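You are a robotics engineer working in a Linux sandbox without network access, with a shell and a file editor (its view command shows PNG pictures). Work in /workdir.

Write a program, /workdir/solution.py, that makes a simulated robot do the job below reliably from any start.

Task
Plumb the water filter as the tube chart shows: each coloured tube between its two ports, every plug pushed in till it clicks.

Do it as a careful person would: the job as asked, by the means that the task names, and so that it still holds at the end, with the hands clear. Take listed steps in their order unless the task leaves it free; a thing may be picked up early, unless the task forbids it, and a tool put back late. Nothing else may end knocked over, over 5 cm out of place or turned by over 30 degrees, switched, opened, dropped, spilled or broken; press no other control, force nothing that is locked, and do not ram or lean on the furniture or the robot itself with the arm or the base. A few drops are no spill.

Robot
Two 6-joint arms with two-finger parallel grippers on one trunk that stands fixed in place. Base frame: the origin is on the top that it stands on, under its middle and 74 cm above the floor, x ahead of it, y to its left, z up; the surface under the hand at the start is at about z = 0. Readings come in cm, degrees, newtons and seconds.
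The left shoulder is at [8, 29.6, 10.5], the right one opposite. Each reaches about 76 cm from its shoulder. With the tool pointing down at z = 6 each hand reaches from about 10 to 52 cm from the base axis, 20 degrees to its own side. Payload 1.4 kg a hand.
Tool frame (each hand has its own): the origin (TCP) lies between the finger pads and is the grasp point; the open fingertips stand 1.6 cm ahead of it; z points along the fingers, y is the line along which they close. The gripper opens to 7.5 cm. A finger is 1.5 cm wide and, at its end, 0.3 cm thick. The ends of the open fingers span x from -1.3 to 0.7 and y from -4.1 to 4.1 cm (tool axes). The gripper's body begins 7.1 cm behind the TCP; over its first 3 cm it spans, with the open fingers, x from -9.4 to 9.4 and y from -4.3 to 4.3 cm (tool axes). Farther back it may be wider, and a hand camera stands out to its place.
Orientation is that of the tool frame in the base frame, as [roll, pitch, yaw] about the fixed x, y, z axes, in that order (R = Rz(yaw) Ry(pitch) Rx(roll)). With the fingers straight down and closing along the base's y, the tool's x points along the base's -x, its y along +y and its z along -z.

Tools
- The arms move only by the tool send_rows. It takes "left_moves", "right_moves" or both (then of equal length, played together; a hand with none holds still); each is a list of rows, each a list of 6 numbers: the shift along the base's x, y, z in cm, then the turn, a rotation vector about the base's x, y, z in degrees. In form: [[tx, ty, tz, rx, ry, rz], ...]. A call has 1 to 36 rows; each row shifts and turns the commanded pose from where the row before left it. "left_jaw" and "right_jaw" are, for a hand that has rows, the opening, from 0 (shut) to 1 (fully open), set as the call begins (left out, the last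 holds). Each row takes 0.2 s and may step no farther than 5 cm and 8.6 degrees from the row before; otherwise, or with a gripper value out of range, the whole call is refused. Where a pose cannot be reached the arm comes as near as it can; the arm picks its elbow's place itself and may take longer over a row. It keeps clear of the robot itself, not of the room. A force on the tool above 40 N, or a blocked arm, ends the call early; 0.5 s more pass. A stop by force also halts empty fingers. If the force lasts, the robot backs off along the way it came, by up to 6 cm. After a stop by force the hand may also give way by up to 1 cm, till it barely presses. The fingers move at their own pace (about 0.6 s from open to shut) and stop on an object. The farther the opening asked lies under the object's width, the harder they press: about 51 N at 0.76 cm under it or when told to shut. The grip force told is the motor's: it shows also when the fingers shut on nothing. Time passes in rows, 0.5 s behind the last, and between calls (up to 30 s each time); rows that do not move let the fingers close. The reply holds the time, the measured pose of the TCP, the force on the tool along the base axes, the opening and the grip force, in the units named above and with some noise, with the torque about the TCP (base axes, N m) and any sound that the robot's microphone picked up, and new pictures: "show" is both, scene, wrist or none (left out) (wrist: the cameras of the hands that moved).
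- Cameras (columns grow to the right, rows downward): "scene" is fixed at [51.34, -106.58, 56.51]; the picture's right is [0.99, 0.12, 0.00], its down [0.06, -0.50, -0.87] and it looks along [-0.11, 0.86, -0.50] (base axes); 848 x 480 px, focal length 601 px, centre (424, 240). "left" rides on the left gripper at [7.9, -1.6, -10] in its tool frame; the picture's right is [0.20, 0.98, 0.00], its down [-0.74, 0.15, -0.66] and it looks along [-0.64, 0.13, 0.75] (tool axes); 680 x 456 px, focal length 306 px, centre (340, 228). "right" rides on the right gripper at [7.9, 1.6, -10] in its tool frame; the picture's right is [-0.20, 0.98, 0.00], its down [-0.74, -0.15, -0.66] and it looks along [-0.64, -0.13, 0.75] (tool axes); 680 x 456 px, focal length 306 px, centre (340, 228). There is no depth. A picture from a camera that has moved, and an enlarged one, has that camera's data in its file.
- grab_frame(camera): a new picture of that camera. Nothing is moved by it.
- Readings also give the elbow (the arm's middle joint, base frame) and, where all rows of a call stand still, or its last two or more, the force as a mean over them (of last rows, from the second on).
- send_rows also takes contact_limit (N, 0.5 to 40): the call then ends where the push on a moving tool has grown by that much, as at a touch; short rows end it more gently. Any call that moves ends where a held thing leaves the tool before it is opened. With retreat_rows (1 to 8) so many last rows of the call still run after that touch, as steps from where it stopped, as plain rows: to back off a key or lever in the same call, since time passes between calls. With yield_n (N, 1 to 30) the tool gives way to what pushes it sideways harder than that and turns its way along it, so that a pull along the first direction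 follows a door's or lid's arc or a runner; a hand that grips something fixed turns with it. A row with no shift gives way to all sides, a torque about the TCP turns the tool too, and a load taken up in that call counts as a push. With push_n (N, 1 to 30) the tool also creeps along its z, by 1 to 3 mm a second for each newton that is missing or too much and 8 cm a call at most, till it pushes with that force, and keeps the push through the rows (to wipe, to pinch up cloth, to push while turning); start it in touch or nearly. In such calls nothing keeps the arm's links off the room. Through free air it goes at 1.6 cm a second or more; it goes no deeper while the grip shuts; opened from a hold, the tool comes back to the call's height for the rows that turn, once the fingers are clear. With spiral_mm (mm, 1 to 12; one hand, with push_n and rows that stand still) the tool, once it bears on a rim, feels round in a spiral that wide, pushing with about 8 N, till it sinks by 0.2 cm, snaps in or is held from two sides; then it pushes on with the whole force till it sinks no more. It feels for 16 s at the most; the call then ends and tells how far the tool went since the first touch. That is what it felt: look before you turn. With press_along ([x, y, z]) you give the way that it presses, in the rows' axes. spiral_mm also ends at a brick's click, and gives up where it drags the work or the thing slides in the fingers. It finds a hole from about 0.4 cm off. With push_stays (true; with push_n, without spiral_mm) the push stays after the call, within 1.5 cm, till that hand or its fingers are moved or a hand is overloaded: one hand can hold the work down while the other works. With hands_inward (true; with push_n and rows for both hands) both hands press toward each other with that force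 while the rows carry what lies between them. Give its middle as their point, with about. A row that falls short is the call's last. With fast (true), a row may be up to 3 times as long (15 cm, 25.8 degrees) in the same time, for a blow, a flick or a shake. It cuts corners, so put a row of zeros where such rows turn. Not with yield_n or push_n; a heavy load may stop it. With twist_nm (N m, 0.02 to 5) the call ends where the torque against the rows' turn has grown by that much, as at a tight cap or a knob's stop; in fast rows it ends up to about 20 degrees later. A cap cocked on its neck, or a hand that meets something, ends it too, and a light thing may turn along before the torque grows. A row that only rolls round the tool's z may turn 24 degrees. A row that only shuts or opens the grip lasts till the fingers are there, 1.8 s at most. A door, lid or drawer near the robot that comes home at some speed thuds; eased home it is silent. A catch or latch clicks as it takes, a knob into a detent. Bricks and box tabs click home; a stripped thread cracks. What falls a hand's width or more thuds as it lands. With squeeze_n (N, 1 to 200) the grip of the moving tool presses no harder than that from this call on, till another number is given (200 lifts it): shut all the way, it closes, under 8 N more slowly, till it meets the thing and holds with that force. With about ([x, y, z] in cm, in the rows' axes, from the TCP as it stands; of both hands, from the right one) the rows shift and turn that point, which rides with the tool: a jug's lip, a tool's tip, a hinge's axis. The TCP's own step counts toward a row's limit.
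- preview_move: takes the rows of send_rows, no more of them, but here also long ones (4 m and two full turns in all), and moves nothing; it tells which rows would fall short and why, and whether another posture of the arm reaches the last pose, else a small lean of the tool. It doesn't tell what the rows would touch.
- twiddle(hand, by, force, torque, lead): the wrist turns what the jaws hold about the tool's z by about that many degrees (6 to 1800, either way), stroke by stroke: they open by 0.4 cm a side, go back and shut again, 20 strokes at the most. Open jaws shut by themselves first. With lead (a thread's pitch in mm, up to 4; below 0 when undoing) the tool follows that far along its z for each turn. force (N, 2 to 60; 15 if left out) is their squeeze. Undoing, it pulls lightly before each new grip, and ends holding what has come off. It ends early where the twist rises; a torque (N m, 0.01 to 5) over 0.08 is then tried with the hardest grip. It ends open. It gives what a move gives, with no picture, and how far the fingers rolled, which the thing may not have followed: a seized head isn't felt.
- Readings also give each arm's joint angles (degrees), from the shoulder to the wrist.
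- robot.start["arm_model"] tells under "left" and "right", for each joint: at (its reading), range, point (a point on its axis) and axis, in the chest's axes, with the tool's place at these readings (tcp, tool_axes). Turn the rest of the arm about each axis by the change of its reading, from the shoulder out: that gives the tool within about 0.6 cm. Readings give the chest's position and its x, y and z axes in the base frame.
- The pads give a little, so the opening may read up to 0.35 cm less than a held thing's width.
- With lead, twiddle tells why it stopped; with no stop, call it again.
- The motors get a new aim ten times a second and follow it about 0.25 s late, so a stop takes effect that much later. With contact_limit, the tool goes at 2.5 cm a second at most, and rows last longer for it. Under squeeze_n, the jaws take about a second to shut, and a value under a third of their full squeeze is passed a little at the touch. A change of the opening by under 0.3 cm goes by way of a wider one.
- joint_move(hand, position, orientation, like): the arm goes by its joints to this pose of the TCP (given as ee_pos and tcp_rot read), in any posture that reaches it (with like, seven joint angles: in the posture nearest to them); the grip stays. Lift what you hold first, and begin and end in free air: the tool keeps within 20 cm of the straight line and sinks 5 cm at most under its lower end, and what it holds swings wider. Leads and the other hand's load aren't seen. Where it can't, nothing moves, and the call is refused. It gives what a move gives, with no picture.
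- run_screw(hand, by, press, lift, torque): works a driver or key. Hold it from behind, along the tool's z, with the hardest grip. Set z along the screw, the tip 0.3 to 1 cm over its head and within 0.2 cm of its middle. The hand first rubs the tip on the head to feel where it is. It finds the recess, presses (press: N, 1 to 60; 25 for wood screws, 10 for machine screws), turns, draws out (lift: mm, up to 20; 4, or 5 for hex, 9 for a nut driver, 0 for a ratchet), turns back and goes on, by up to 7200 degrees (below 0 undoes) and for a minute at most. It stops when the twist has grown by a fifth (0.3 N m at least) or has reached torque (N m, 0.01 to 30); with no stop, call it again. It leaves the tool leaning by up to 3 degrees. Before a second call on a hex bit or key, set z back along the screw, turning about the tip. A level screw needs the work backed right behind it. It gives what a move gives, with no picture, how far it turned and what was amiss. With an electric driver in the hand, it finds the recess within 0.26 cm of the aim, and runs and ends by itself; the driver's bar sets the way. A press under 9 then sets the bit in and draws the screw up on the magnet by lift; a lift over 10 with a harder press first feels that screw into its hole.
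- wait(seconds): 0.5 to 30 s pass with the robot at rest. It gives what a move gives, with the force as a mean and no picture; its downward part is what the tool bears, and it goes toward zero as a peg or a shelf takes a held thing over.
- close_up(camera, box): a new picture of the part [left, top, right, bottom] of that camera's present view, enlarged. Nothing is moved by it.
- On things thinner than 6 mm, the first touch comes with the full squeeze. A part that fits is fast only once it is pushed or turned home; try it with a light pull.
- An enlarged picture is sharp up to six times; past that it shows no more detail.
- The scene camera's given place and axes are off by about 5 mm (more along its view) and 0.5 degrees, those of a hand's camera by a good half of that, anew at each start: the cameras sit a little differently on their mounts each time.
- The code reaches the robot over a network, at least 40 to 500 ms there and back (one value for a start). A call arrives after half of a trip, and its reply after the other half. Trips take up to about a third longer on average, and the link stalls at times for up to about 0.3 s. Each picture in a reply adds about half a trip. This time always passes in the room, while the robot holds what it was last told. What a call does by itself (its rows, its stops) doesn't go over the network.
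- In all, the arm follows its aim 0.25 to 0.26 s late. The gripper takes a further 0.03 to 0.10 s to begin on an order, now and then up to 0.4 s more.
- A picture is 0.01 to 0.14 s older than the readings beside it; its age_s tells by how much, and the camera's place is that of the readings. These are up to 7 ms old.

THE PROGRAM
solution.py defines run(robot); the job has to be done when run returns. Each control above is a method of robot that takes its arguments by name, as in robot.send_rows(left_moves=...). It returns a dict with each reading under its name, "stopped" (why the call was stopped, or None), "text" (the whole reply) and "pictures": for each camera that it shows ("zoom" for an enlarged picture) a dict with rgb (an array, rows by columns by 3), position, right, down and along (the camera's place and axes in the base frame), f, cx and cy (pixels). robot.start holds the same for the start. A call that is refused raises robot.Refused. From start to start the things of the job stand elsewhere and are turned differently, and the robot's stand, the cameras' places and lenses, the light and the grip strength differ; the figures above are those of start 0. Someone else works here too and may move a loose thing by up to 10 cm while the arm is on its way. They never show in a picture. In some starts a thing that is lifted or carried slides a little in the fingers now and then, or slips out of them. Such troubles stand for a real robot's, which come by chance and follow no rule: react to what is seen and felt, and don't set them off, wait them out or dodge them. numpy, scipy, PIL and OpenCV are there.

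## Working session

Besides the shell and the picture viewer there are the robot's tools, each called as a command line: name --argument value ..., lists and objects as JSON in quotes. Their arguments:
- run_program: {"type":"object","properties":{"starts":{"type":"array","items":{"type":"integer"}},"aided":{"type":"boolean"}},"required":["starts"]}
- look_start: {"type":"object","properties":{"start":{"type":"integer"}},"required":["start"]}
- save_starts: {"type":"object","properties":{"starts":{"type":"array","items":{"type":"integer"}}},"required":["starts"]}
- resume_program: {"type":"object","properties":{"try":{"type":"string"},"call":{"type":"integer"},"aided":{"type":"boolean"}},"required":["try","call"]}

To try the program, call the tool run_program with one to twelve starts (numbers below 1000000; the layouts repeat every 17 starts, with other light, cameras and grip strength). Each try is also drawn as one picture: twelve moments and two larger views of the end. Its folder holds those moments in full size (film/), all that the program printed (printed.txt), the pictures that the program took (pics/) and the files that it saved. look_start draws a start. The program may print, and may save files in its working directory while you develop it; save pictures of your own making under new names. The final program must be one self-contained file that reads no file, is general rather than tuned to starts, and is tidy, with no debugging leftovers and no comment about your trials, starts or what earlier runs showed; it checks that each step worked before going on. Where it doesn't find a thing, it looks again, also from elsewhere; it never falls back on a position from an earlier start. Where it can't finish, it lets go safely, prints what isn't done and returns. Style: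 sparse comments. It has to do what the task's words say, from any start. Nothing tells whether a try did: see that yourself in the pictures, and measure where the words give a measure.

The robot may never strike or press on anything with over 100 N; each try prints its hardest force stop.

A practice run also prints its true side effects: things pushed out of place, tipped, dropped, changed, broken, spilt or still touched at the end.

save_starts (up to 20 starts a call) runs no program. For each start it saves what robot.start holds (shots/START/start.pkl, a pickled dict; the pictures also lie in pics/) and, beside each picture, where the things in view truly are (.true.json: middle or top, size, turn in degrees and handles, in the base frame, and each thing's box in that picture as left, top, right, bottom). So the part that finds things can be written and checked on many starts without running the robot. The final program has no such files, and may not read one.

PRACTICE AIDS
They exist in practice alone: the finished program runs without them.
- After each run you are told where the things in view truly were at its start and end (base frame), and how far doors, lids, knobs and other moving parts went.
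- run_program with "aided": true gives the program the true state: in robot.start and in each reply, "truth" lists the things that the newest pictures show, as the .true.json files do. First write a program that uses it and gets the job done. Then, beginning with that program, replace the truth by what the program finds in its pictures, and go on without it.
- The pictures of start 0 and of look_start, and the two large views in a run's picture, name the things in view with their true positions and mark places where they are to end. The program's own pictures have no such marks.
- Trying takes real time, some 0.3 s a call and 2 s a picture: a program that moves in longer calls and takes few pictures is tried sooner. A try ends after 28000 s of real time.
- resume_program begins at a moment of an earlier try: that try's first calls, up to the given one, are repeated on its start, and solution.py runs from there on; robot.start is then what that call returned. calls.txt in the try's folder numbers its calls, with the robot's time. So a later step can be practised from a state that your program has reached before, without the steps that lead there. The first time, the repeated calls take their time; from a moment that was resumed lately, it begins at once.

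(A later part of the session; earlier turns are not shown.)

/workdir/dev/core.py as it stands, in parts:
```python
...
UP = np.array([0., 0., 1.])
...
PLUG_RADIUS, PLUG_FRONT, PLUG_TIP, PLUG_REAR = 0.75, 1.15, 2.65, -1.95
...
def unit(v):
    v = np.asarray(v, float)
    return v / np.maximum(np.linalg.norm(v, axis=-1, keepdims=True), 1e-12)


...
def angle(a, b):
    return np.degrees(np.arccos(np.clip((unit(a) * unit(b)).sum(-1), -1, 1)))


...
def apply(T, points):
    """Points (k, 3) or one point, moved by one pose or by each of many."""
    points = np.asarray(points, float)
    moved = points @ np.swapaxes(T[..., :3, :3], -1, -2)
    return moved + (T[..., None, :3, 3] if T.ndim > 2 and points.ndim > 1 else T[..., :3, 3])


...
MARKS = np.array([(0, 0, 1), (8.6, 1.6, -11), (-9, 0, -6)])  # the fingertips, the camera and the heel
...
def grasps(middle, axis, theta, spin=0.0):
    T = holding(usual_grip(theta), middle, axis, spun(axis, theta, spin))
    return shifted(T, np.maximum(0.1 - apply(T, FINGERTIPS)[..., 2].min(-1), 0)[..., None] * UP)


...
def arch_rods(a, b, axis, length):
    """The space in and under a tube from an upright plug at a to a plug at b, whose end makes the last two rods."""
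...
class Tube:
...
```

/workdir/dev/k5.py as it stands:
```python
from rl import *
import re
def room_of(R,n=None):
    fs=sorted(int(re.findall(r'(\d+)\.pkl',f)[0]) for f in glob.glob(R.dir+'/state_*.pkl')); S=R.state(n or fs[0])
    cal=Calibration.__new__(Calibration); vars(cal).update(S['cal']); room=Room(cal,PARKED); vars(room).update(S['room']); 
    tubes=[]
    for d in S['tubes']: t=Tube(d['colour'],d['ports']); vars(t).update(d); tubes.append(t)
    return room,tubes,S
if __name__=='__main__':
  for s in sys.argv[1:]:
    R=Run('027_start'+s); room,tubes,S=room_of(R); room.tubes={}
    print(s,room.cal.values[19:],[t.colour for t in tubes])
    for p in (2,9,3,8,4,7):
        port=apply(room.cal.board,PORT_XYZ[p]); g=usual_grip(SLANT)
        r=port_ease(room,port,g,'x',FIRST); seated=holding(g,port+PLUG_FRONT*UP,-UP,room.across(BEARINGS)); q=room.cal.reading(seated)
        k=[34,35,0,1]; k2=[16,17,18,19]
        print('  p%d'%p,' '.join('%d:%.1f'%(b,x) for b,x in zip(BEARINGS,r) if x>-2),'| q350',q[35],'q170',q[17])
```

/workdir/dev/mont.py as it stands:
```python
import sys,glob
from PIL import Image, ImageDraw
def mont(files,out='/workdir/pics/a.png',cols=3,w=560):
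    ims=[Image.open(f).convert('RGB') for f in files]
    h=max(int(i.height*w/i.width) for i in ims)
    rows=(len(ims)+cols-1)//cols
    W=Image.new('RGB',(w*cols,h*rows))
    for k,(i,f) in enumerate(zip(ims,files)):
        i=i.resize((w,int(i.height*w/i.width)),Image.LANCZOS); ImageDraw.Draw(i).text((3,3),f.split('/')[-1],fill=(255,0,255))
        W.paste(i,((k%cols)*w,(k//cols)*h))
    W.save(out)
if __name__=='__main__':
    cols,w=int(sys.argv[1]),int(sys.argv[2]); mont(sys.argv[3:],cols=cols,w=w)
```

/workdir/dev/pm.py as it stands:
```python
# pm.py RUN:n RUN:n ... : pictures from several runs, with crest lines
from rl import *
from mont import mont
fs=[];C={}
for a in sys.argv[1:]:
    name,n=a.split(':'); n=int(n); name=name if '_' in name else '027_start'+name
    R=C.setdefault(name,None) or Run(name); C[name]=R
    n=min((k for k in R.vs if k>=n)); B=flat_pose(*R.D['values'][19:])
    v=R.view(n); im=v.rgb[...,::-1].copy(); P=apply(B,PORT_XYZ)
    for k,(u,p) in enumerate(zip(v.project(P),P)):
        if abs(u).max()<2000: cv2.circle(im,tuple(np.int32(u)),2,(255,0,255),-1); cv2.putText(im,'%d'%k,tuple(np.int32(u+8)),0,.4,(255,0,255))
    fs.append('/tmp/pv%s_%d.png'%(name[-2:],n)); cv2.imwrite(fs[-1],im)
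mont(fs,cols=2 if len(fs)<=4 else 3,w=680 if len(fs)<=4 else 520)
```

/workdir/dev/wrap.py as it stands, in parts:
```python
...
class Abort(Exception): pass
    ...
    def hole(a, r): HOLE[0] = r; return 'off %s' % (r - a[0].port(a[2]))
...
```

View /workdir/pics/a.png

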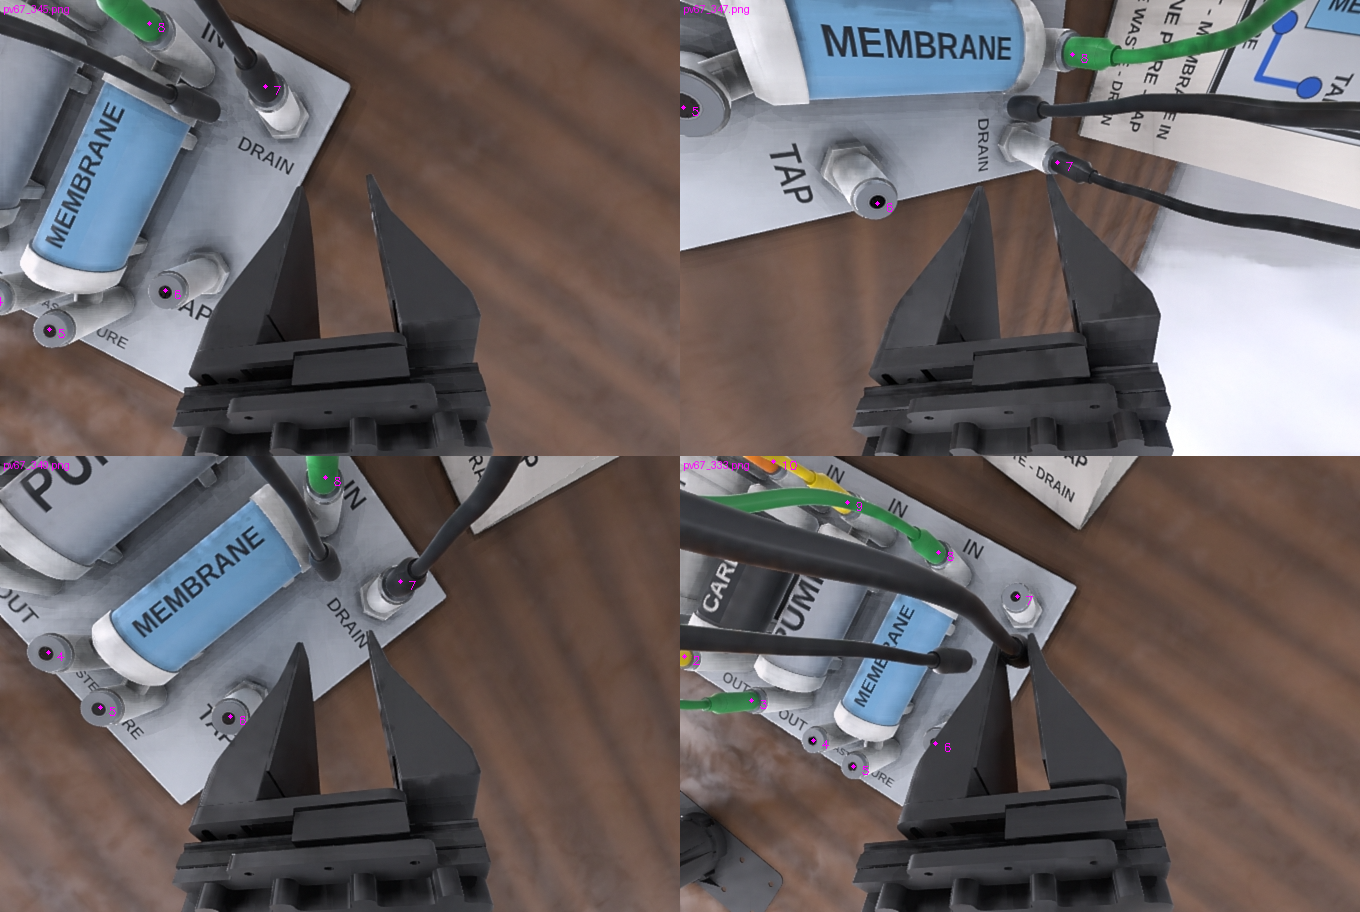

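```bash
cd /workdir/dev; export OMP_NUM_THREADS=1; cat > r3.py <<'E'
from k5 import *
import re
P=dict(red=(0,11),orange=(1,10),yellow=(2,9),green=(3,8),black=(4,7),blue=(5,6))
num=r'\[([^\]]+)\]'
out=[]
for f in sorted(glob.glob('/workdir/runs/0[23]*/log.txt')):
    run=f.split('/')[-2]
    if run[:3]<'024': continue
    L=open(f).read().split('\n'); hole={}
    for i,l in enumerate(L):
        m=re.search(r'sight_hole \((\w+) (\d+)\) = '+num,l)
        if m: hole[(m[1],int(m[2]))]=np.array(m[3].split(),float)
        m=re.search(r'== step (\w+) \[(?:np.int64\()?(\d+)',l)
        if m: first=int(m[2])
        m=re.search(r'> take_hanging \((\w+) \('+num+' '+num+r'[^)]*\) ([\d.-]+) ([\d.-]+)( [\d.]+)?\)',l)
        if not m or (m[1],first) not in hole or m[1]=='blue': continue
        mid,ax=np.array(m[2].split(),float),unit(np.array(m[3].split(),float)); th,sp=np.float64(m[4]),np.float64(m[5]); beh=float(m[6] or 0)
        seat=hole[(m[1],first)]+PLUG_FRONT*UP; length=Tube(m[1],list(P[m[1]])).length
        T=grasps(mid-beh*ax,ax,th,sp); cam=apply(T,MARKS[1])
        A=arch_rods(seat,mid,ax,length); top=(A[4,:3]+A[4,3:6])/2
        along=unit((mid-seat)*[1,1,0]); n=np.cross(along,UP); n*=np.sign(n@T[:3,2])
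        res=[]
        for l2 in L[i+1:i+90]:
            if '== step' in l2: break
            m2=re.search(r'th ([\d.-]+) -> ([\d.-]+)',l2)
            if m2: res.append('%s>%s'%m2.groups())
            if re.search(r' x (seat|take_hanging|stand) ',l2): res.append(l2.split(' x ')[1])
            if 'pop' in l2: res.append('POP')
        d=cam-top
        out.append((d[2],'dz %5.1f thru %5.1f side %5.1f ang %3.0f'%(d[2],d@n,d@along,angle(T[:3,2]*[1,1,0],n)),run,l.split()[0],m[1],'z%.1f th%.0f b%.1f'%(mid[2],th,beh),*res[:3]))
for o in sorted(out)[:70]: print(*o[1:])
E
python3 r3.py | cut -c1-170
```

```text
dz -10.7 thru -10.4 side  20.8 ang  30 031_start67 415 black z5.6 th-30 b2.9 take_hanging the fingers missed its plug POP
dz -10.5 thru -10.8 side  19.8 ang  34 031_start67 399 black z5.8 th-30 b2.6 take_hanging its plug is not where it was
dz  -8.6 thru  -8.4 side   7.3 ang  12 027_start43 197 black z5.8 th-40 b0.0 take_hanging its plug is not where it was
dz  -8.2 thru  -1.0 side  12.9 ang  49 027_start35 732 black z6.4 th-35 b0.0 take_hanging its plug is not where it was
dz  -7.7 thru  -6.3 side   6.8 ang  69 026_start19 215 yellow z5.2 th-15 b0.0 take_hanging the fingers missed its plug
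dz  -6.9 thru   3.7 side   9.4 ang  78 027_start41 76 black z8.1 th-40 b0.0 take_hanging the fingers missed its plug
dz  -4.5 thru   2.0 side   7.0 ang   7 026_start17 179 orange z5.2 th-15 b0.0 take_hanging its plug is not where it was
dz  -4.3 thru   1.7 side   6.9 ang  48 026_start17 279 yellow z4.7 th-15 b0.0 take_hanging the fingers closed behind its plug
dz  -4.1 thru  -4.7 side   0.0 ang  87 026_start22 143 orange z5.1 th-15 b0.0 -14.8>-15.1 -14.8>-19.9 -14.8>-14.8
dz  -4.0 thru   5.3 side   2.0 ang  40 026_start30 442 green z4.5 th-15 b0.0 take_hanging the fingers closed behind its plug
dz  -3.9 thru   4.8 side   4.8 ang  14 026_start26 354 yellow z4.3 th-15 b0.0 -14.9>-16.7
dz  -3.9 thru   4.7 side   4.9 ang  16 026_start26 339 yellow z4.7 th-15 b0.0 take_hanging the fingers closed behind its plug
dz  -3.9 thru   2.3 side   6.7 ang  18 026_start17 187 orange z5.2 th-15 b0.0 take_hanging the fingers closed behind its plug
dz  -3.8 thru   5.1 side   4.4 ang  83 027_start50 792 orange z6.9 th-40 b0.0
dz  -3.7 thru  -6.4 side   6.3 ang  17 027_start35 510 black z8.8 th-40 b0.0 take_hanging the fingers missed its plug
dz  -3.7 thru   5.3 side   1.8 ang  53 024_start5 72 green z4.9 th-15 b0.0 take_hanging the fingers missed its plug
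dz  -3.6 thru   5.1 side   3.8 ang  10 026_start23 593 yellow z4.4 th-15 b0.0 take_hanging the fingers missed its plug
dz  -3.6 thru   5.3 side   3.0 ang  43 026_start23 285 yellow z4.6 th-15 b0.0 take_hanging the fingers missed its plug
dz  -3.6 thru   5.2 side   3.7 ang  11 026_start23 565 yellow z4.3 th-15 b0.0 take_hanging the fingers missed its plug
dz  -3.6 thru   3.1 side   2.6 ang  12 026_start23 375 green z3.9 th-25 b0.0 -25.9>-40.0
dz  -3.5 thru   3.1 side   5.2 ang  16 026_start30 185 orange z5.2 th-20 b0.0 take_hanging its plug is not where it was
dz  -3.5 thru   4.9 side  -0.1 ang  71 024_start5 91 green z5.0 th-15 b0.0 -15.0>-9.9
dz  -3.5 thru   4.2 side   1.2 ang  27 026_start23 353 green z4.2 th-20 b0.0 seat it slipped from the fingers
dz  -3.4 thru   4.1 side   3.3 ang  18 026_start23 237 yellow z4.3 th-20 b0.0 take_hanging the fingers closed behind its plug
dz  -3.3 thru   2.2 side   6.0 ang  21 026_start26 209 orange z5.4 th-20 b0.0 -20.7>-20.7
dz  -3.3 thru   4.4 side   3.1 ang  46 027_start50 764 orange z6.2 th-40 b0.0
dz  -3.2 thru  -1.8 side   2.3 ang  59 024_start2 73 black z4.1 th-40 b0.0 -40.1>-40.1 seat its port is not where it was
dz  -3.2 thru   2.7 side   3.8 ang  61 026_start22 235 orange z5.3 th-30 b0.0 -30.2>-29.6
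dz  -3.2 thru   2.7 side   4.8 ang  14 026_start19 262 yellow z5.1 th-25 b0.0 -25.7>-10.9
dz  -3.1 thru   5.4 side   2.3 ang  19 026_start26 183 orange z4.8 th-15 b0.0 take_hanging the fingers missed its plug
dz  -3.1 thru   3.1 side   2.3 ang   1 026_start26 417 green z4.9 th-25 b0.0 take_hanging its plug is not where it was
dz  -3.0 thru   3.1 side   2.1 ang   9 026_start26 425 green z4.8 th-25 b0.0 take_hanging the fingers closed behind its plug
dz  -3.0 thru   4.1 side   2.6 ang  18 026_start30 427 green z4.6 th-20 b0.0 take_hanging the fingers closed behind its plug
dz  -3.0 thru  -0.7 side   3.4 ang  10 031_start51 136 black z4.7 th-35 b0.0 -35.5>-34.3
dz  -3.0 thru   4.2 side   1.3 ang  16 026_start23 338 green z4.8 th-20 b0.0 take_hanging the fingers closed behind its plug
dz  -2.9 thru   4.2 side   2.7 ang   1 026_start23 578 yellow z4.3 th-20 b0.0 take_hanging the hand was stopped
dz  -2.9 thru   0.9 side   3.9 ang   1 031_start62 135 black z4.8 th-30 b0.0 -29.8>-32.2
dz  -2.9 thru   4.2 side   2.8 ang  18 026_start17 161 orange z5.1 th-20 b0.0 take_hanging the fingers closed behind its plug
dz  -2.9 thru  -2.4 side   3.2 ang  66 024_start2 118 black z4.7 th-45 b0.0 -45.5>-43.1
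dz  -2.9 thru   0.7 side   4.1 ang   7 031_start60 135 black z4.7 th-30 b0.0 -30.5>-33.2
dz  -2.9 thru   4.3 side   2.4 ang   6 026_start23 252 yellow z4.5 th-20 b0.0 take_hanging the fingers closed behind its plug
dz  -2.8 thru   3.1 side   2.4 ang   4 026_start30 290 yellow z4.9 th-25 b0.0 take_hanging the fingers closed behind its plug
dz  -2.8 thru   3.1 side   2.7 ang   3 026_start26 281 yellow z5.0 th-25 b0.0 take_hanging the fingers closed behind its plug
dz  -2.7 thru   4.2 side   2.8 ang   9 026_start17 146 orange z5.2 th-20 b0.0 take_hanging the fingers closed behind its plug
dz  -2.7 thru   3.0 side   2.7 ang   8 026_start26 200 orange z4.5 th-25 b0.0 take_hanging the hand was stopped
dz  -2.7 thru   3.1 side   2.6 ang   7 026_start23 203 yellow z5.0 th-25 b0.0 take_hanging the fingers closed behind its plug
dz  -2.6 thru   2.7 side   3.7 ang  28 026_start30 197 orange z5.3 th-25 b0.0 -25.7>-25.4 -25.4>-26.6 -26.6>-19.1
dz  -2.6 thru   3.8 side  -1.2 ang  66 026_start17 207 orange z5.2 th-15 b0.0 take_hanging the fingers missed its plug
dz  -2.5 thru   2.0 side   5.4 ang  79 027_start50 777 orange z6.8 th-45 b0.0 take_hanging the hand was stopped
dz  -2.5 thru   4.3 side   1.1 ang  18 026_start23 271 yellow z4.6 th-20 b0.0 take_hanging the fingers closed behind its plug
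dz  -2.5 thru   1.9 side   1.5 ang   8 026_start30 376 green z5.0 th-30 b0.0 take_hanging the fingers missed its plug
dz  -2.5 thru   3.0 side   3.1 ang  29 024_start5 59 green z5.2 th-25 b0.0 take_hanging the fingers missed its plug
dz  -2.4 thru   3.2 side   2.2 ang   3 026_start22 392 green z5.0 th-25 b0.0 take_hanging the fingers closed behind its plug
dz  -2.3 thru   5.6 side   2.4 ang  14 026_start19 203 yellow z5.1 th-15 b0.0 take_hanging the fingers missed its plug
dz  -2.3 thru   4.3 side   1.5 ang  15 026_start26 294 yellow z5.1 th-20 b0.0 take_hanging the fingers closed behind its plug
dz  -2.3 thru   0.5 side   1.3 ang  43 024_start11 133 black z5.3 th-35 b0.0 -35.2>-40.6
dz  -2.3 thru   3.1 side   3.0 ang  25 026_start26 320 yellow z4.6 th-25 b0.0 take_hanging the fingers closed behind its plug
dz  -2.3 thru   1.2 side   0.8 ang  20 027_start50 258 yellow z5.5 th-40 b0.0 take_hanging the fingers closed behind its plug
dz  -2.2 thru   1.2 side   0.7 ang  22 027_start50 313 yellow z5.6 th-40 b0.0 take_hanging the fingers closed behind its plug POP
dz  -2.2 thru   3.3 side   1.9 ang   3 026_start22 407 green z5.0 th-25 b0.0 -25.8>-46.8 -46.8>-31.8
dz  -2.2 thru   2.8 side   3.6 ang  18 026_start30 147 orange z5.3 th-25 b0.0 take_hanging the fingers closed behind its plug
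dz  -2.2 thru   3.2 side   2.1 ang   6 026_start17 265 yellow z5.1 th-25 b0.0 take_hanging the fingers closed behind its plug
dz  -2.2 thru   2.0 side   1.3 ang   5 026_start30 388 green z5.0 th-30 b0.0 -29.8>-27.1 seat the hand was stopped at a port
dz  -2.1 thru   4.2 side   0.9 ang  17 026_start23 218 yellow z5.1 th-20 b0.0 take_hanging the fingers closed behind its plug
dz  -2.1 thru  -1.7 side  -0.5 ang  10 027_start48 431 black z4.7 th-45 b0.0 -45.2>-43.7
dz  -2.1 thru  -1.9 side  -0.3 ang   6 031_start65 396 black z4.7 th-45 b0.0 -45.3>-43.5
dz  -2.1 thru  -1.7 side  -0.4 ang   9 027_start36 331 black z4.7 th-45 b0.0 -45.2>-43.7
dz  -2.1 thru  -1.7 side  -0.5 ang   8 031_start55 332 black z5.0 th-45 b0.0 -44.9>-45.2
dz  -2.1 thru   4.4 side   2.4 ang   2 026_start19 244 yellow z5.0 th-20 b0.0 take_hanging the fingers closed behind its plug
dz  -2.1 thru   0.9 side   0.5 ang  15 027_start50 281 yellow z5.9 th-40 b0.0 take_hanging the fingers closed behind its plug
```

```bash
cd /workdir/dev; export OMP_NUM_THREADS=1; sed -i 's/sorted(out)\[:70\]/sorted(out)/' r3.py; python3 r3.py | grep -v " 026_" | awk '$2>-3.3 && $2<0.2' | cut -c1-170
```

```text
dz  -3.2 thru  -1.8 side   2.3 ang  59 024_start2 73 black z4.1 th-40 b0.0 -40.1>-40.1 seat its port is not where it was
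dz  -3.0 thru  -0.7 side   3.4 ang  10 031_start51 136 black z4.7 th-35 b0.0 -35.5>-34.3
dz  -2.9 thru   0.9 side   3.9 ang   1 031_start62 135 black z4.8 th-30 b0.0 -29.8>-32.2
dz  -2.9 thru  -2.4 side   3.2 ang  66 024_start2 118 black z4.7 th-45 b0.0 -45.5>-43.1
dz  -2.9 thru   0.7 side   4.1 ang   7 031_start60 135 black z4.7 th-30 b0.0 -30.5>-33.2
dz  -2.5 thru   2.0 side   5.4 ang  79 027_start50 777 orange z6.8 th-45 b0.0 take_hanging the hand was stopped
dz  -2.5 thru   3.0 side   3.1 ang  29 024_start5 59 green z5.2 th-25 b0.0 take_hanging the fingers missed its plug
dz  -2.3 thru   0.5 side   1.3 ang  43 024_start11 133 black z5.3 th-35 b0.0 -35.2>-40.6
dz  -2.3 thru   1.2 side   0.8 ang  20 027_start50 258 yellow z5.5 th-40 b0.0 take_hanging the fingers closed behind its plug
dz  -2.2 thru   1.2 side   0.7 ang  22 027_start50 313 yellow z5.6 th-40 b0.0 take_hanging the fingers closed behind its plug POP
dz  -2.1 thru  -1.7 side  -0.5 ang  10 027_start48 431 black z4.7 th-45 b0.0 -45.2>-43.7
dz  -2.1 thru  -1.9 side  -0.3 ang   6 031_start65 396 black z4.7 th-45 b0.0 -45.3>-43.5
dz  -2.1 thru  -1.7 side  -0.4 ang   9 027_start36 331 black z4.7 th-45 b0.0 -45.2>-43.7
dz  -2.1 thru  -1.7 side  -0.5 ang   8 031_start55 332 black z5.0 th-45 b0.0 -44.9>-45.2
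dz  -2.1 thru   0.9 side   0.5 ang  15 027_start50 281 yellow z5.9 th-40 b0.0 take_hanging the fingers closed behind its plug
dz  -2.0 thru  -2.2 side   0.0 ang   5 031_start52 316 black z4.8 th-45 b0.0 -44.6>-41.0
dz  -2.0 thru   0.7 side   3.0 ang  79 027_start43 179 black z6.3 th-40 b0.0 take_hanging the fingers missed its plug
dz  -2.0 thru  -2.4 side   0.1 ang   4 031_start61 480 black z5.2 th-45 b0.0 -45.1>-45.7
dz  -2.0 thru  -1.7 side  -0.5 ang  10 031_start67 347 black z4.8 th-45 b0.0 seat its port is not to be seen POP stand the hand was stopped
dz  -2.0 thru  -1.7 side   2.3 ang  44 027_start41 119 black z5.2 th-45 b0.0 -45.2>-42.2
dz  -1.9 thru   0.3 side   4.5 ang  38 031_start61 238 orange z5.8 th-40 b0.0 -40.2>-41.4
dz  -1.8 thru  -2.3 side   0.0 ang   6 027_start42 336 black z5.6 th-45 b0.0 -45.2>-44.9
dz  -1.8 thru  -2.0 side  -0.2 ang   2 027_start35 436 black z5.4 th-45 b0.0 -45.1>-42.7 seat its plug sits badly in the fingers
dz  -1.7 thru   0.0 side   0.3 ang  23 027_start48 335 green z5.1 th-40 b0.0 take_hanging the fingers missed its plug
dz  -1.7 thru  -3.1 side   3.3 ang  79 027_start43 537 black z8.5 th-35 b0.0 take_hanging its plug is not where it was
dz  -1.7 thru  -0.6 side   2.9 ang  79 027_start35 322 green z5.8 th-45 b0.0 -44.8>-45.4 -45.4>-45.4
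dz  -1.7 thru  -0.3 side   5.8 ang  52 031_start60 430 orange z5.5 th-45 b0.0 -45.1>-44.8
dz  -1.6 thru  -2.4 side   3.5 ang   7 027_start50 633 black z6.6 th-45 b0.0 -45.1>-49.9
dz  -1.6 thru  -0.3 side   3.5 ang  85 027_start50 506 green z6.2 th-45 b0.0 -45.1>-44.5
dz  -1.5 thru  -1.2 side   3.5 ang  11 031_start57 167 black z8.5 th-35 b0.0 take_hanging its plug is not where it was
dz  -1.5 thru  -0.9 side   3.8 ang  30 027_start50 234 yellow z5.8 th-35 b0.0 take_hanging its plug is not where it was
dz  -1.2 thru  -4.4 side   6.6 ang  28 027_start50 242 yellow z5.8 th-25 b2.7
dz  -1.1 thru  -0.4 side   3.4 ang  13 031_start57 72 black z8.0 th-35 b0.0 -34.9>-28.6 seat its plug is too far askew in the fingers
dz  -1.0 thru   3.9 side   3.3 ang  26 031_start51 526 orange z8.6 th-20 b0.0 -20.1>-23.1
dz  -1.0 thru  -1.3 side   1.9 ang  81 027_start35 742 black z6.9 th-30 b0.0 take_hanging no free way
dz  -0.9 thru  -0.3 side   3.5 ang  11 031_start57 177 black z8.4 th-35 b0.0 take_hanging the fingers missed its plug
dz  -0.9 thru  -0.5 side   3.3 ang  13 031_start57 92 black z8.5 th-35 b0.0 -35.2>-15.7 seat its plug is too far askew in the fingers
dz  -0.9 thru   0.7 side   1.9 ang  32 027_start35 478 black z8.5 th-35 b0.0 take_hanging the fingers missed its plug
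dz  -0.9 thru  -0.3 side   3.1 ang   7 031_start57 120 black z8.6 th-35 b0.0 take_hanging its plug is not where it was
dz  -0.8 thru  -2.6 side   3.1 ang   4 031_start66 367 black z8.6 th-45 b0.0 -45.1>-42.4
dz  -0.8 thru  -2.6 side   3.3 ang   2 031_start59 337 black z8.6 th-45 b0.0 -45.2>-41.9
dz  -0.8 thru  -1.3 side   3.2 ang   9 031_start57 338 green z8.3 th-40 b0.0 -39.6>-38.1
dz  -0.7 thru   4.0 side   3.1 ang  21 027_start34 429 orange z8.8 th-20 b0.0 -19.7>-19.4
dz  -0.7 thru   2.7 side   4.5 ang   7 027_start38 290 green z8.0 th-20 b0.0 -20.2>-24.4
dz  -0.7 thru  -1.7 side   3.1 ang   7 027_start43 264 green z8.3 th-40 b0.0 -40.2>-38.1
dz  -0.7 thru  -1.2 side   1.7 ang  80 027_start35 723 black z7.5 th-30 b0.0 take_hanging no free way
dz  -0.7 thru   2.6 side   4.9 ang  15 027_start50 331 yellow z6.7 th-20 b0.0 take_hanging the fingers closed behind its plug
dz  -0.6 thru  -0.3 side   3.5 ang  12 031_start55 260 green z8.5 th-35 b0.0 -35.5>-36.1
dz  -0.5 thru  -1.4 side   3.3 ang   3 027_start40 359 green z8.2 th-40 b0.0 -40.4>-39.2 seat its plug sits badly in the fingers
dz  -0.5 thru  -1.5 side   3.4 ang   3 027_start40 397 green z8.2 th-40 b0.0 -40.0>-40.6
dz  -0.5 thru  -1.6 side   2.9 ang  14 031_start67 199 yellow z8.8 th-40 b0.0 -39.7>-39.7
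dz  -0.5 thru  -1.6 side   3.3 ang   9 027_start38 389 black z8.4 th-40 b0.0 -40.1>-38.6
dz  -0.5 thru  -1.5 side   3.2 ang   7 027_start40 376 green z8.2 th-40 b0.0 -40.1>-39.5 seat its plug sits badly in the fingers
dz  -0.5 thru  -1.4 side   3.4 ang   0 027_start40 334 green z8.2 th-40 b0.0 -40.0>-40.3 seat its plug sits badly in the fingers
dz  -0.5 thru  -1.5 side   3.2 ang   5 031_start58 208 green z8.7 th-40 b0.0 -40.1>-40.7
dz  -0.5 thru  -1.5 side   3.3 ang   1 027_start48 246 yellow z8.4 th-40 b0.0 -40.0>-37.3
dz  -0.5 thru  -0.2 side   3.5 ang   4 031_start55 200 yellow z8.5 th-35 b0.0 -35.3>-35.0
dz  -0.5 thru  -2.0 side   3.4 ang  56 027_start40 135 black z7.9 th-40 b0.0 take_hanging the fingers missed its plug
dz  -0.5 thru   3.5 side   0.1 ang  44 027_start50 296 yellow z6.2 th-35 b2.4 take_hanging the fingers missed its plug
dz  -0.5 thru  -1.5 side   3.1 ang   5 031_start52 194 yellow z8.5 th-40 b0.0 -40.2>-39.3
dz  -0.5 thru  -1.7 side   3.0 ang   9 027_start35 237 yellow z8.4 th-40 b0.0 -40.1>-35.9
dz  -0.4 thru  -1.6 side   3.1 ang   8 027_start40 309 green z8.3 th-40 b0.0 seat its port is not where it was
dz  -0.4 thru  -2.4 side   3.7 ang   9 031_start58 355 orange z8.2 th-45 b0.0 -44.9>-47.0
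dz  -0.4 thru  -2.6 side   3.3 ang   8 031_start57 473 orange z8.4 th-45 b0.0 -44.9>-46.7
dz  -0.4 thru  -1.4 side   3.3 ang   2 031_start67 130 orange z8.5 th-40 b0.0 -40.2>-41.4
dz  -0.4 thru  -1.8 side   2.9 ang  14 027_start36 193 yellow z8.4 th-40 b0.0 -39.8>-34.4
dz  -0.4 thru  -1.2 side   3.6 ang   7 027_start34 264 green z8.5 th-40 b0.0 -40.5>-43.2
dz  -0.4 thru  -2.7 side   3.1 ang   5 027_start40 472 yellow z8.2 th-45 b0.0 -44.8>-44.8
dz  -0.4 thru  -1.1 side   3.7 ang   5 031_start60 196 green z8.6 th-40 b0.0 -40.4>-40.4
dz  -0.4 thru  -2.3 side   0.3 ang   3 027_start34 161 black z8.3 th-45 b0.0 -45.3>-47.4 seat its plug sits badly in the fingers
dz  -0.3 thru  -1.1 side   3.6 ang  12 031_start60 258 yellow z8.5 th-40 b0.0 -40.1>-40.7
dz  -0.3 thru  -1.4 side   2.3 ang  56 027_start50 399 green z8.3 th-45 b0.0 -45.6>-46.2 -46.2>-46.5 -46.5>-46.5
dz  -0.3 thru  -1.7 side   1.7 ang  41 027_start36 267 green z8.3 th-45 b0.0 -44.9>-42.2
dz  -0.3 thru   1.2 side   3.7 ang   7 031_start51 308 yellow z8.9 th-30 b0.0 -29.6>-27.5
dz  -0.3 thru  -1.6 side   3.2 ang   8 031_start61 309 yellow z8.4 th-40 b0.0 -40.3>-37.0
dz  -0.3 thru  -1.5 side   1.7 ang  36 027_start42 263 green z8.3 th-45 b0.0 -44.9>-42.8
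dz  -0.3 thru  -1.2 side   3.5 ang   5 027_start50 129 orange z8.4 th-40 b0.0 -40.1>-40.4
dz  -0.3 thru  -1.4 side   3.6 ang   0 027_start40 573 orange z8.3 th-40 b0.0 -40.0>-41.2
dz  -0.2 thru  -1.3 side   3.5 ang   5 031_start52 128 orange z8.5 th-40 b0.0 -40.2>-38.7
dz  -0.2 thru  -1.3 side   3.4 ang   2 031_start55 139 orange z8.5 th-40 b0.0 -40.0>-41.2
dz  -0.2 thru  -0.5 side   3.9 ang  29 027_start43 396 orange z8.6 th-40 b0.0 -40.0>-40.9
dz  -0.2 thru   1.3 side   3.9 ang   2 031_start66 229 yellow z8.3 th-30 b0.0 -30.1>-29.2
dz  -0.2 thru  -2.4 side   3.7 ang   8 027_start43 324 yellow z8.6 th-45 b0.0 -45.2>-46.1
dz  -0.2 thru  -3.0 side   1.5 ang  34 031_start59 265 green z8.0 th-45 b0.0 -44.9>-47.3
dz  -0.2 thru  -2.9 side   1.1 ang  26 031_start52 252 green z8.1 th-45 b0.0 -44.8>-45.1
dz  -0.2 thru  -2.1 side   0.0 ang   4 031_start58 131 black z8.6 th-45 b0.0 -45.0>-45.3
dz  -0.2 thru  -2.4 side   0.6 ang   5 027_start34 180 black z8.6 th-45 b0.0 -45.4>-45.1
dz  -0.2 thru  -1.2 side   3.5 ang   2 031_start62 196 green z8.7 th-40 b0.0 -40.2>-39.6
dz  -0.2 thru   1.4 side   3.6 ang  10 027_start34 363 yellow z8.8 th-30 b0.0 -30.1>-29.5
dz  -0.2 thru  -2.7 side   1.9 ang  45 031_start67 259 green z8.3 th-45 b0.0 -45.5>-46.4
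dz  -0.2 thru  -3.0 side   1.9 ang  42 031_start61 406 green z8.2 th-45 b0.0 -44.7>-44.4
dz  -0.2 thru  -1.7 side   3.1 ang  15 027_start38 215 yellow z8.4 th-40 b0.0 -40.0>-40.3
dz  -0.2 thru  -3.0 side   1.6 ang  39 031_start65 323 green z8.3 th-45 b0.0 -45.1>-46.0
dz  -0.2 thru  -1.6 side   3.2 ang  10 027_start42 177 yellow z8.5 th-40 b0.0 -40.2>-41.1
dz  -0.2 thru  -1.3 side   3.5 ang   2 031_start58 290 yellow z8.7 th-40 b0.0 -40.1>-40.7
dz  -0.2 thru  -1.3 side   3.5 ang   1 027_start42 122 orange z8.6 th-40 b0.0 -40.3>-40.9
dz  -0.2 thru  -0.9 side   3.7 ang  21 031_start62 331 orange z8.8 th-40 b0.0 -39.8>-40.7
dz  -0.2 thru  -2.2 side  -0.0 ang   4 027_start41 244 green z8.5 th-45 b0.0 -45.4>-45.1
dz  -0.1 thru  -2.7 side   1.9 ang   3 027_start43 150 black z9.5 th-45 b0.0 take_hanging its plug is not where it was
dz  -0.1 thru  -1.4 side   3.3 ang   0 027_start48 186 orange z8.6 th-40 b0.0 -39.9>-39.9
dz  -0.1 thru  -0.3 side   4.3 ang   1 027_start34 539 red z5.7 th-35 b0.0 take_hanging its plug is not where it was
dz  -0.1 thru  -2.6 side   3.4 ang   2 031_start57 415 yellow z8.4 th-45 b0.0 -44.8>-44.5
dz  -0.1 thru  -1.4 side   3.5 ang   1 027_start41 317 yellow z8.7 th-40 b0.0 -40.2>-40.5
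dz  -0.1 thru  -1.1 side   3.1 ang  56 027_start43 171 black z8.2 th-35 b0.0 take_hanging its plug is not where it was
dz  -0.1 thru  -3.0 side   1.5 ang  34 031_start65 299 green z8.3 th-45 b0.0 seat its port is not to be seen
dz  -0.1 thru  -1.4 side   3.3 ang   2 027_start38 159 orange z8.7 th-40 b0.0 -39.9>-37.2
dz  -0.1 thru  -1.1 side   3.7 ang  10 027_start41 400 orange z8.7 th-40 b0.0 -40.0>-39.4
dz  -0.1 thru  -2.6 side   1.4 ang  34 031_start66 292 green z8.5 th-45 b0.0 -45.0>-45.0
dz  -0.1 thru  -2.6 side   1.8 ang  40 027_start48 358 green z8.4 th-45 b0.0 -44.9>-42.2
dz  -0.1 thru  -1.2 side   3.5 ang   7 027_start36 134 orange z8.8 th-40 b0.0 -40.0>-40.0
dz  -0.1 thru  -1.2 side   3.8 ang   7 031_start60 351 orange z8.6 th-40 b0.0 -40.3>-18.7 -40.3>-20.8 -40.3>-22.3
dz  -0.1 thru  -1.1 side   3.7 ang  12 031_start62 255 yellow z8.6 th-40 b0.0 -39.6>-39.9
dz  -0.0 thru  -0.8 side   4.1 ang  25 027_start40 126 black z9.3 th-35 b0.0 take_hanging its plug is not where it was
dz  -0.0 thru  -1.3 side   3.6 ang   0 027_start35 158 orange z8.5 th-40 b0.0 -40.0>-37.6
dz  -0.0 thru  -1.7 side   0.7 ang  15 027_start35 458 black z8.6 th-45 b0.0 -45.0>-57.0 seat its plug sits badly in the fingers
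dz   0.0 thru   1.6 side   2.6 ang  62 031_start65 165 orange z8.5 th-35 b0.0 -35.2>-35.2
dz   0.1 thru  -1.8 side   1.5 ang   7 027_start48 424 black z8.5 th-45 b0.0 take_hanging its plug is not where it was
dz   0.1 thru  -2.8 side   1.2 ang  29 031_start65 234 yellow z8.6 th-45 b0.0 -45.0>-45.9
dz   0.1 thru   1.6 side   3.6 ang  75 027_start40 71 black z8.9 th-35 b0.0 take_hanging the fingers missed its plug
```

```bash
cd /workdir/dev; python3 pm.py 031_start65:305 031_start65:307 031_start65:309 031_start65:467 031_start65:469 031_start65:471; grep -h "sight_hole" ../runs/031_*/log.txt | grep -c "<"; for f in ../runs/031_*/log.txt; do awk -v f=$(basename $(dirname $f)) '/> seat/{n=$1} /sight_hole/{if($1-n>1 && n) print f,$1-n,$0; n=0}' $f; done | cut -c1-150
```

```text
169
031_start51 3   67  184   < sight_hole (blue 5) = [ 30.6  -39.69   6.1 ] off [-0.24  0.2   0.  ] 
031_start52 3  262  578   < sight_hole (green 3) = [ 30.07 -28.97   6.1 ] off [-0.11  0.03  0.  ] 
031_start52 5  327  701   < sight_hole (black 4) = [ 29.25 -35.25   6.1 ] off [ 0.04 -0.25  0.  ] 
031_start55 3  341  836   < sight_hole (black 4) = [ 29.89 -35.48   6.1 ] off [-0.03  0.22  0.  ] 
031_start57 5  218  574   < sight_hole (blue 6) = [ 53.8  -27.47   6.1 ] off [0.2  0.05 0.  ] [0.6s]
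031_start58 3  142  330   < sight_hole (black 7) = [ 56.63 -22.03   6.1 ] off [0.22 0.22 0.  ] 
031_start59 3   66  185   < sight_hole (red 0) = [ 32.73 -10.84   6.1 ] off [-0.16  0.1  -0.  ] 
031_start59 3  150  386   < sight_hole (orange 1) = [ 29.19 -17.38   6.1 ] off [-0.11  0.08  0.  ] 
031_start59 3  212  526   < sight_hole (yellow 2) = [ 29.06 -24.29   6.1 ] off [-0.12  0.17  0.  ] 
031_start59 3  274  677   < sight_hole (green 3) = [ 28.95 -31.26   6.1 ] off [-0.11  0.19 -0.  ] 
031_start60 3   65  174   < sight_hole (blue 5) = [ 38.88 -32.41   6.1 ] off [-0.17  0.02  0.  ] 
031_start61 3  367  875   < sight_hole (green 8) = [ 44.92 -39.19   6.1 ] off [-0.21  0.01  0.  ] 
031_start61 3  417  983   < sight_hole (green 3) = [ 27.57 -32.05   6.1 ] off [-0.13  0.14  0.  ] 
031_start61 3  489 1145   < sight_hole (black 4) = [ 27.9 -38.1   6.1] off [-0.14  0.16  0.  ] 
031_start62 3   74  214   < sight_hole (blue 5) = [ 40.27 -30.36   6.1 ] off [-0.17  0.1   0.  ] 
031_start65 3  244  544   < sight_hole (yellow 2) = [ 23.25 -21.58   6.1 ] off [-0.1   0.14  0.  ] 
031_start65 5  309  676   x sight_hole its port is not to be seen
031_start65 3  331  712   < sight_hole (green 3) = [ 22.63 -28.48   6.1 ] off [-0.   0.2  0. ] 
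031_start65 3  406  855   < sight_hole (black 4) = [ 22.14 -34.51   6.1 ] off [0.13 0.23 0.  ] 
031_start65 5  471  979   x sight_hole its port is not to be seen
031_start65 3  493 1020   < sight_hole (blue 5) = [ 21.64 -38.24   6.1 ] off [0.01 0.28 0.  ] 
031_start66 3  144  346   < sight_hole (orange 1) = [ 28.54 -17.78   6.1 ] off [-0.08  0.05  0.  ] 
031_start66 3  301  675   < sight_hole (green 3) = [ 28.9  -31.56   6.1 ] off [-0.09  0.27  0.  ] 
031_start67 5  269  653   < sight_hole (green 3) = [ 26.05 -32.22   6.1 ] off [0.02 0.05 0.  ] 
031_start67 5  360  838   x sight_hole its port is not to be seen
031_start67 5  490 1277   x sight_hole its port is not to be seen
031_start67 5  515 1340   < sight_hole (blue 5) = [ 26.83 -42.12   6.1 ] off [0. 0. 0.] [3.6s]
031_start67 5  562 1456   < sight_hole (blue 6) = [ 32.2 -46.4   6.1] off [0. 0. 0.] [4.8s]
031_start67 5  622 1596   < sight_hole (blue 5) = [ 26.83 -42.12   6.1 ] off [0. 0. 0.] [4.7s]
031_start67 5  764 1889   < sight_hole (blue 6) = [ 32.2 -46.4   6.1] off [0. 0. 0.] [6.1s]
031_start67 5  827 2037   < sight_hole (blue 6) = [ 32.2 -46.4   6.1] off [0. 0. 0.] [5.8s]
```

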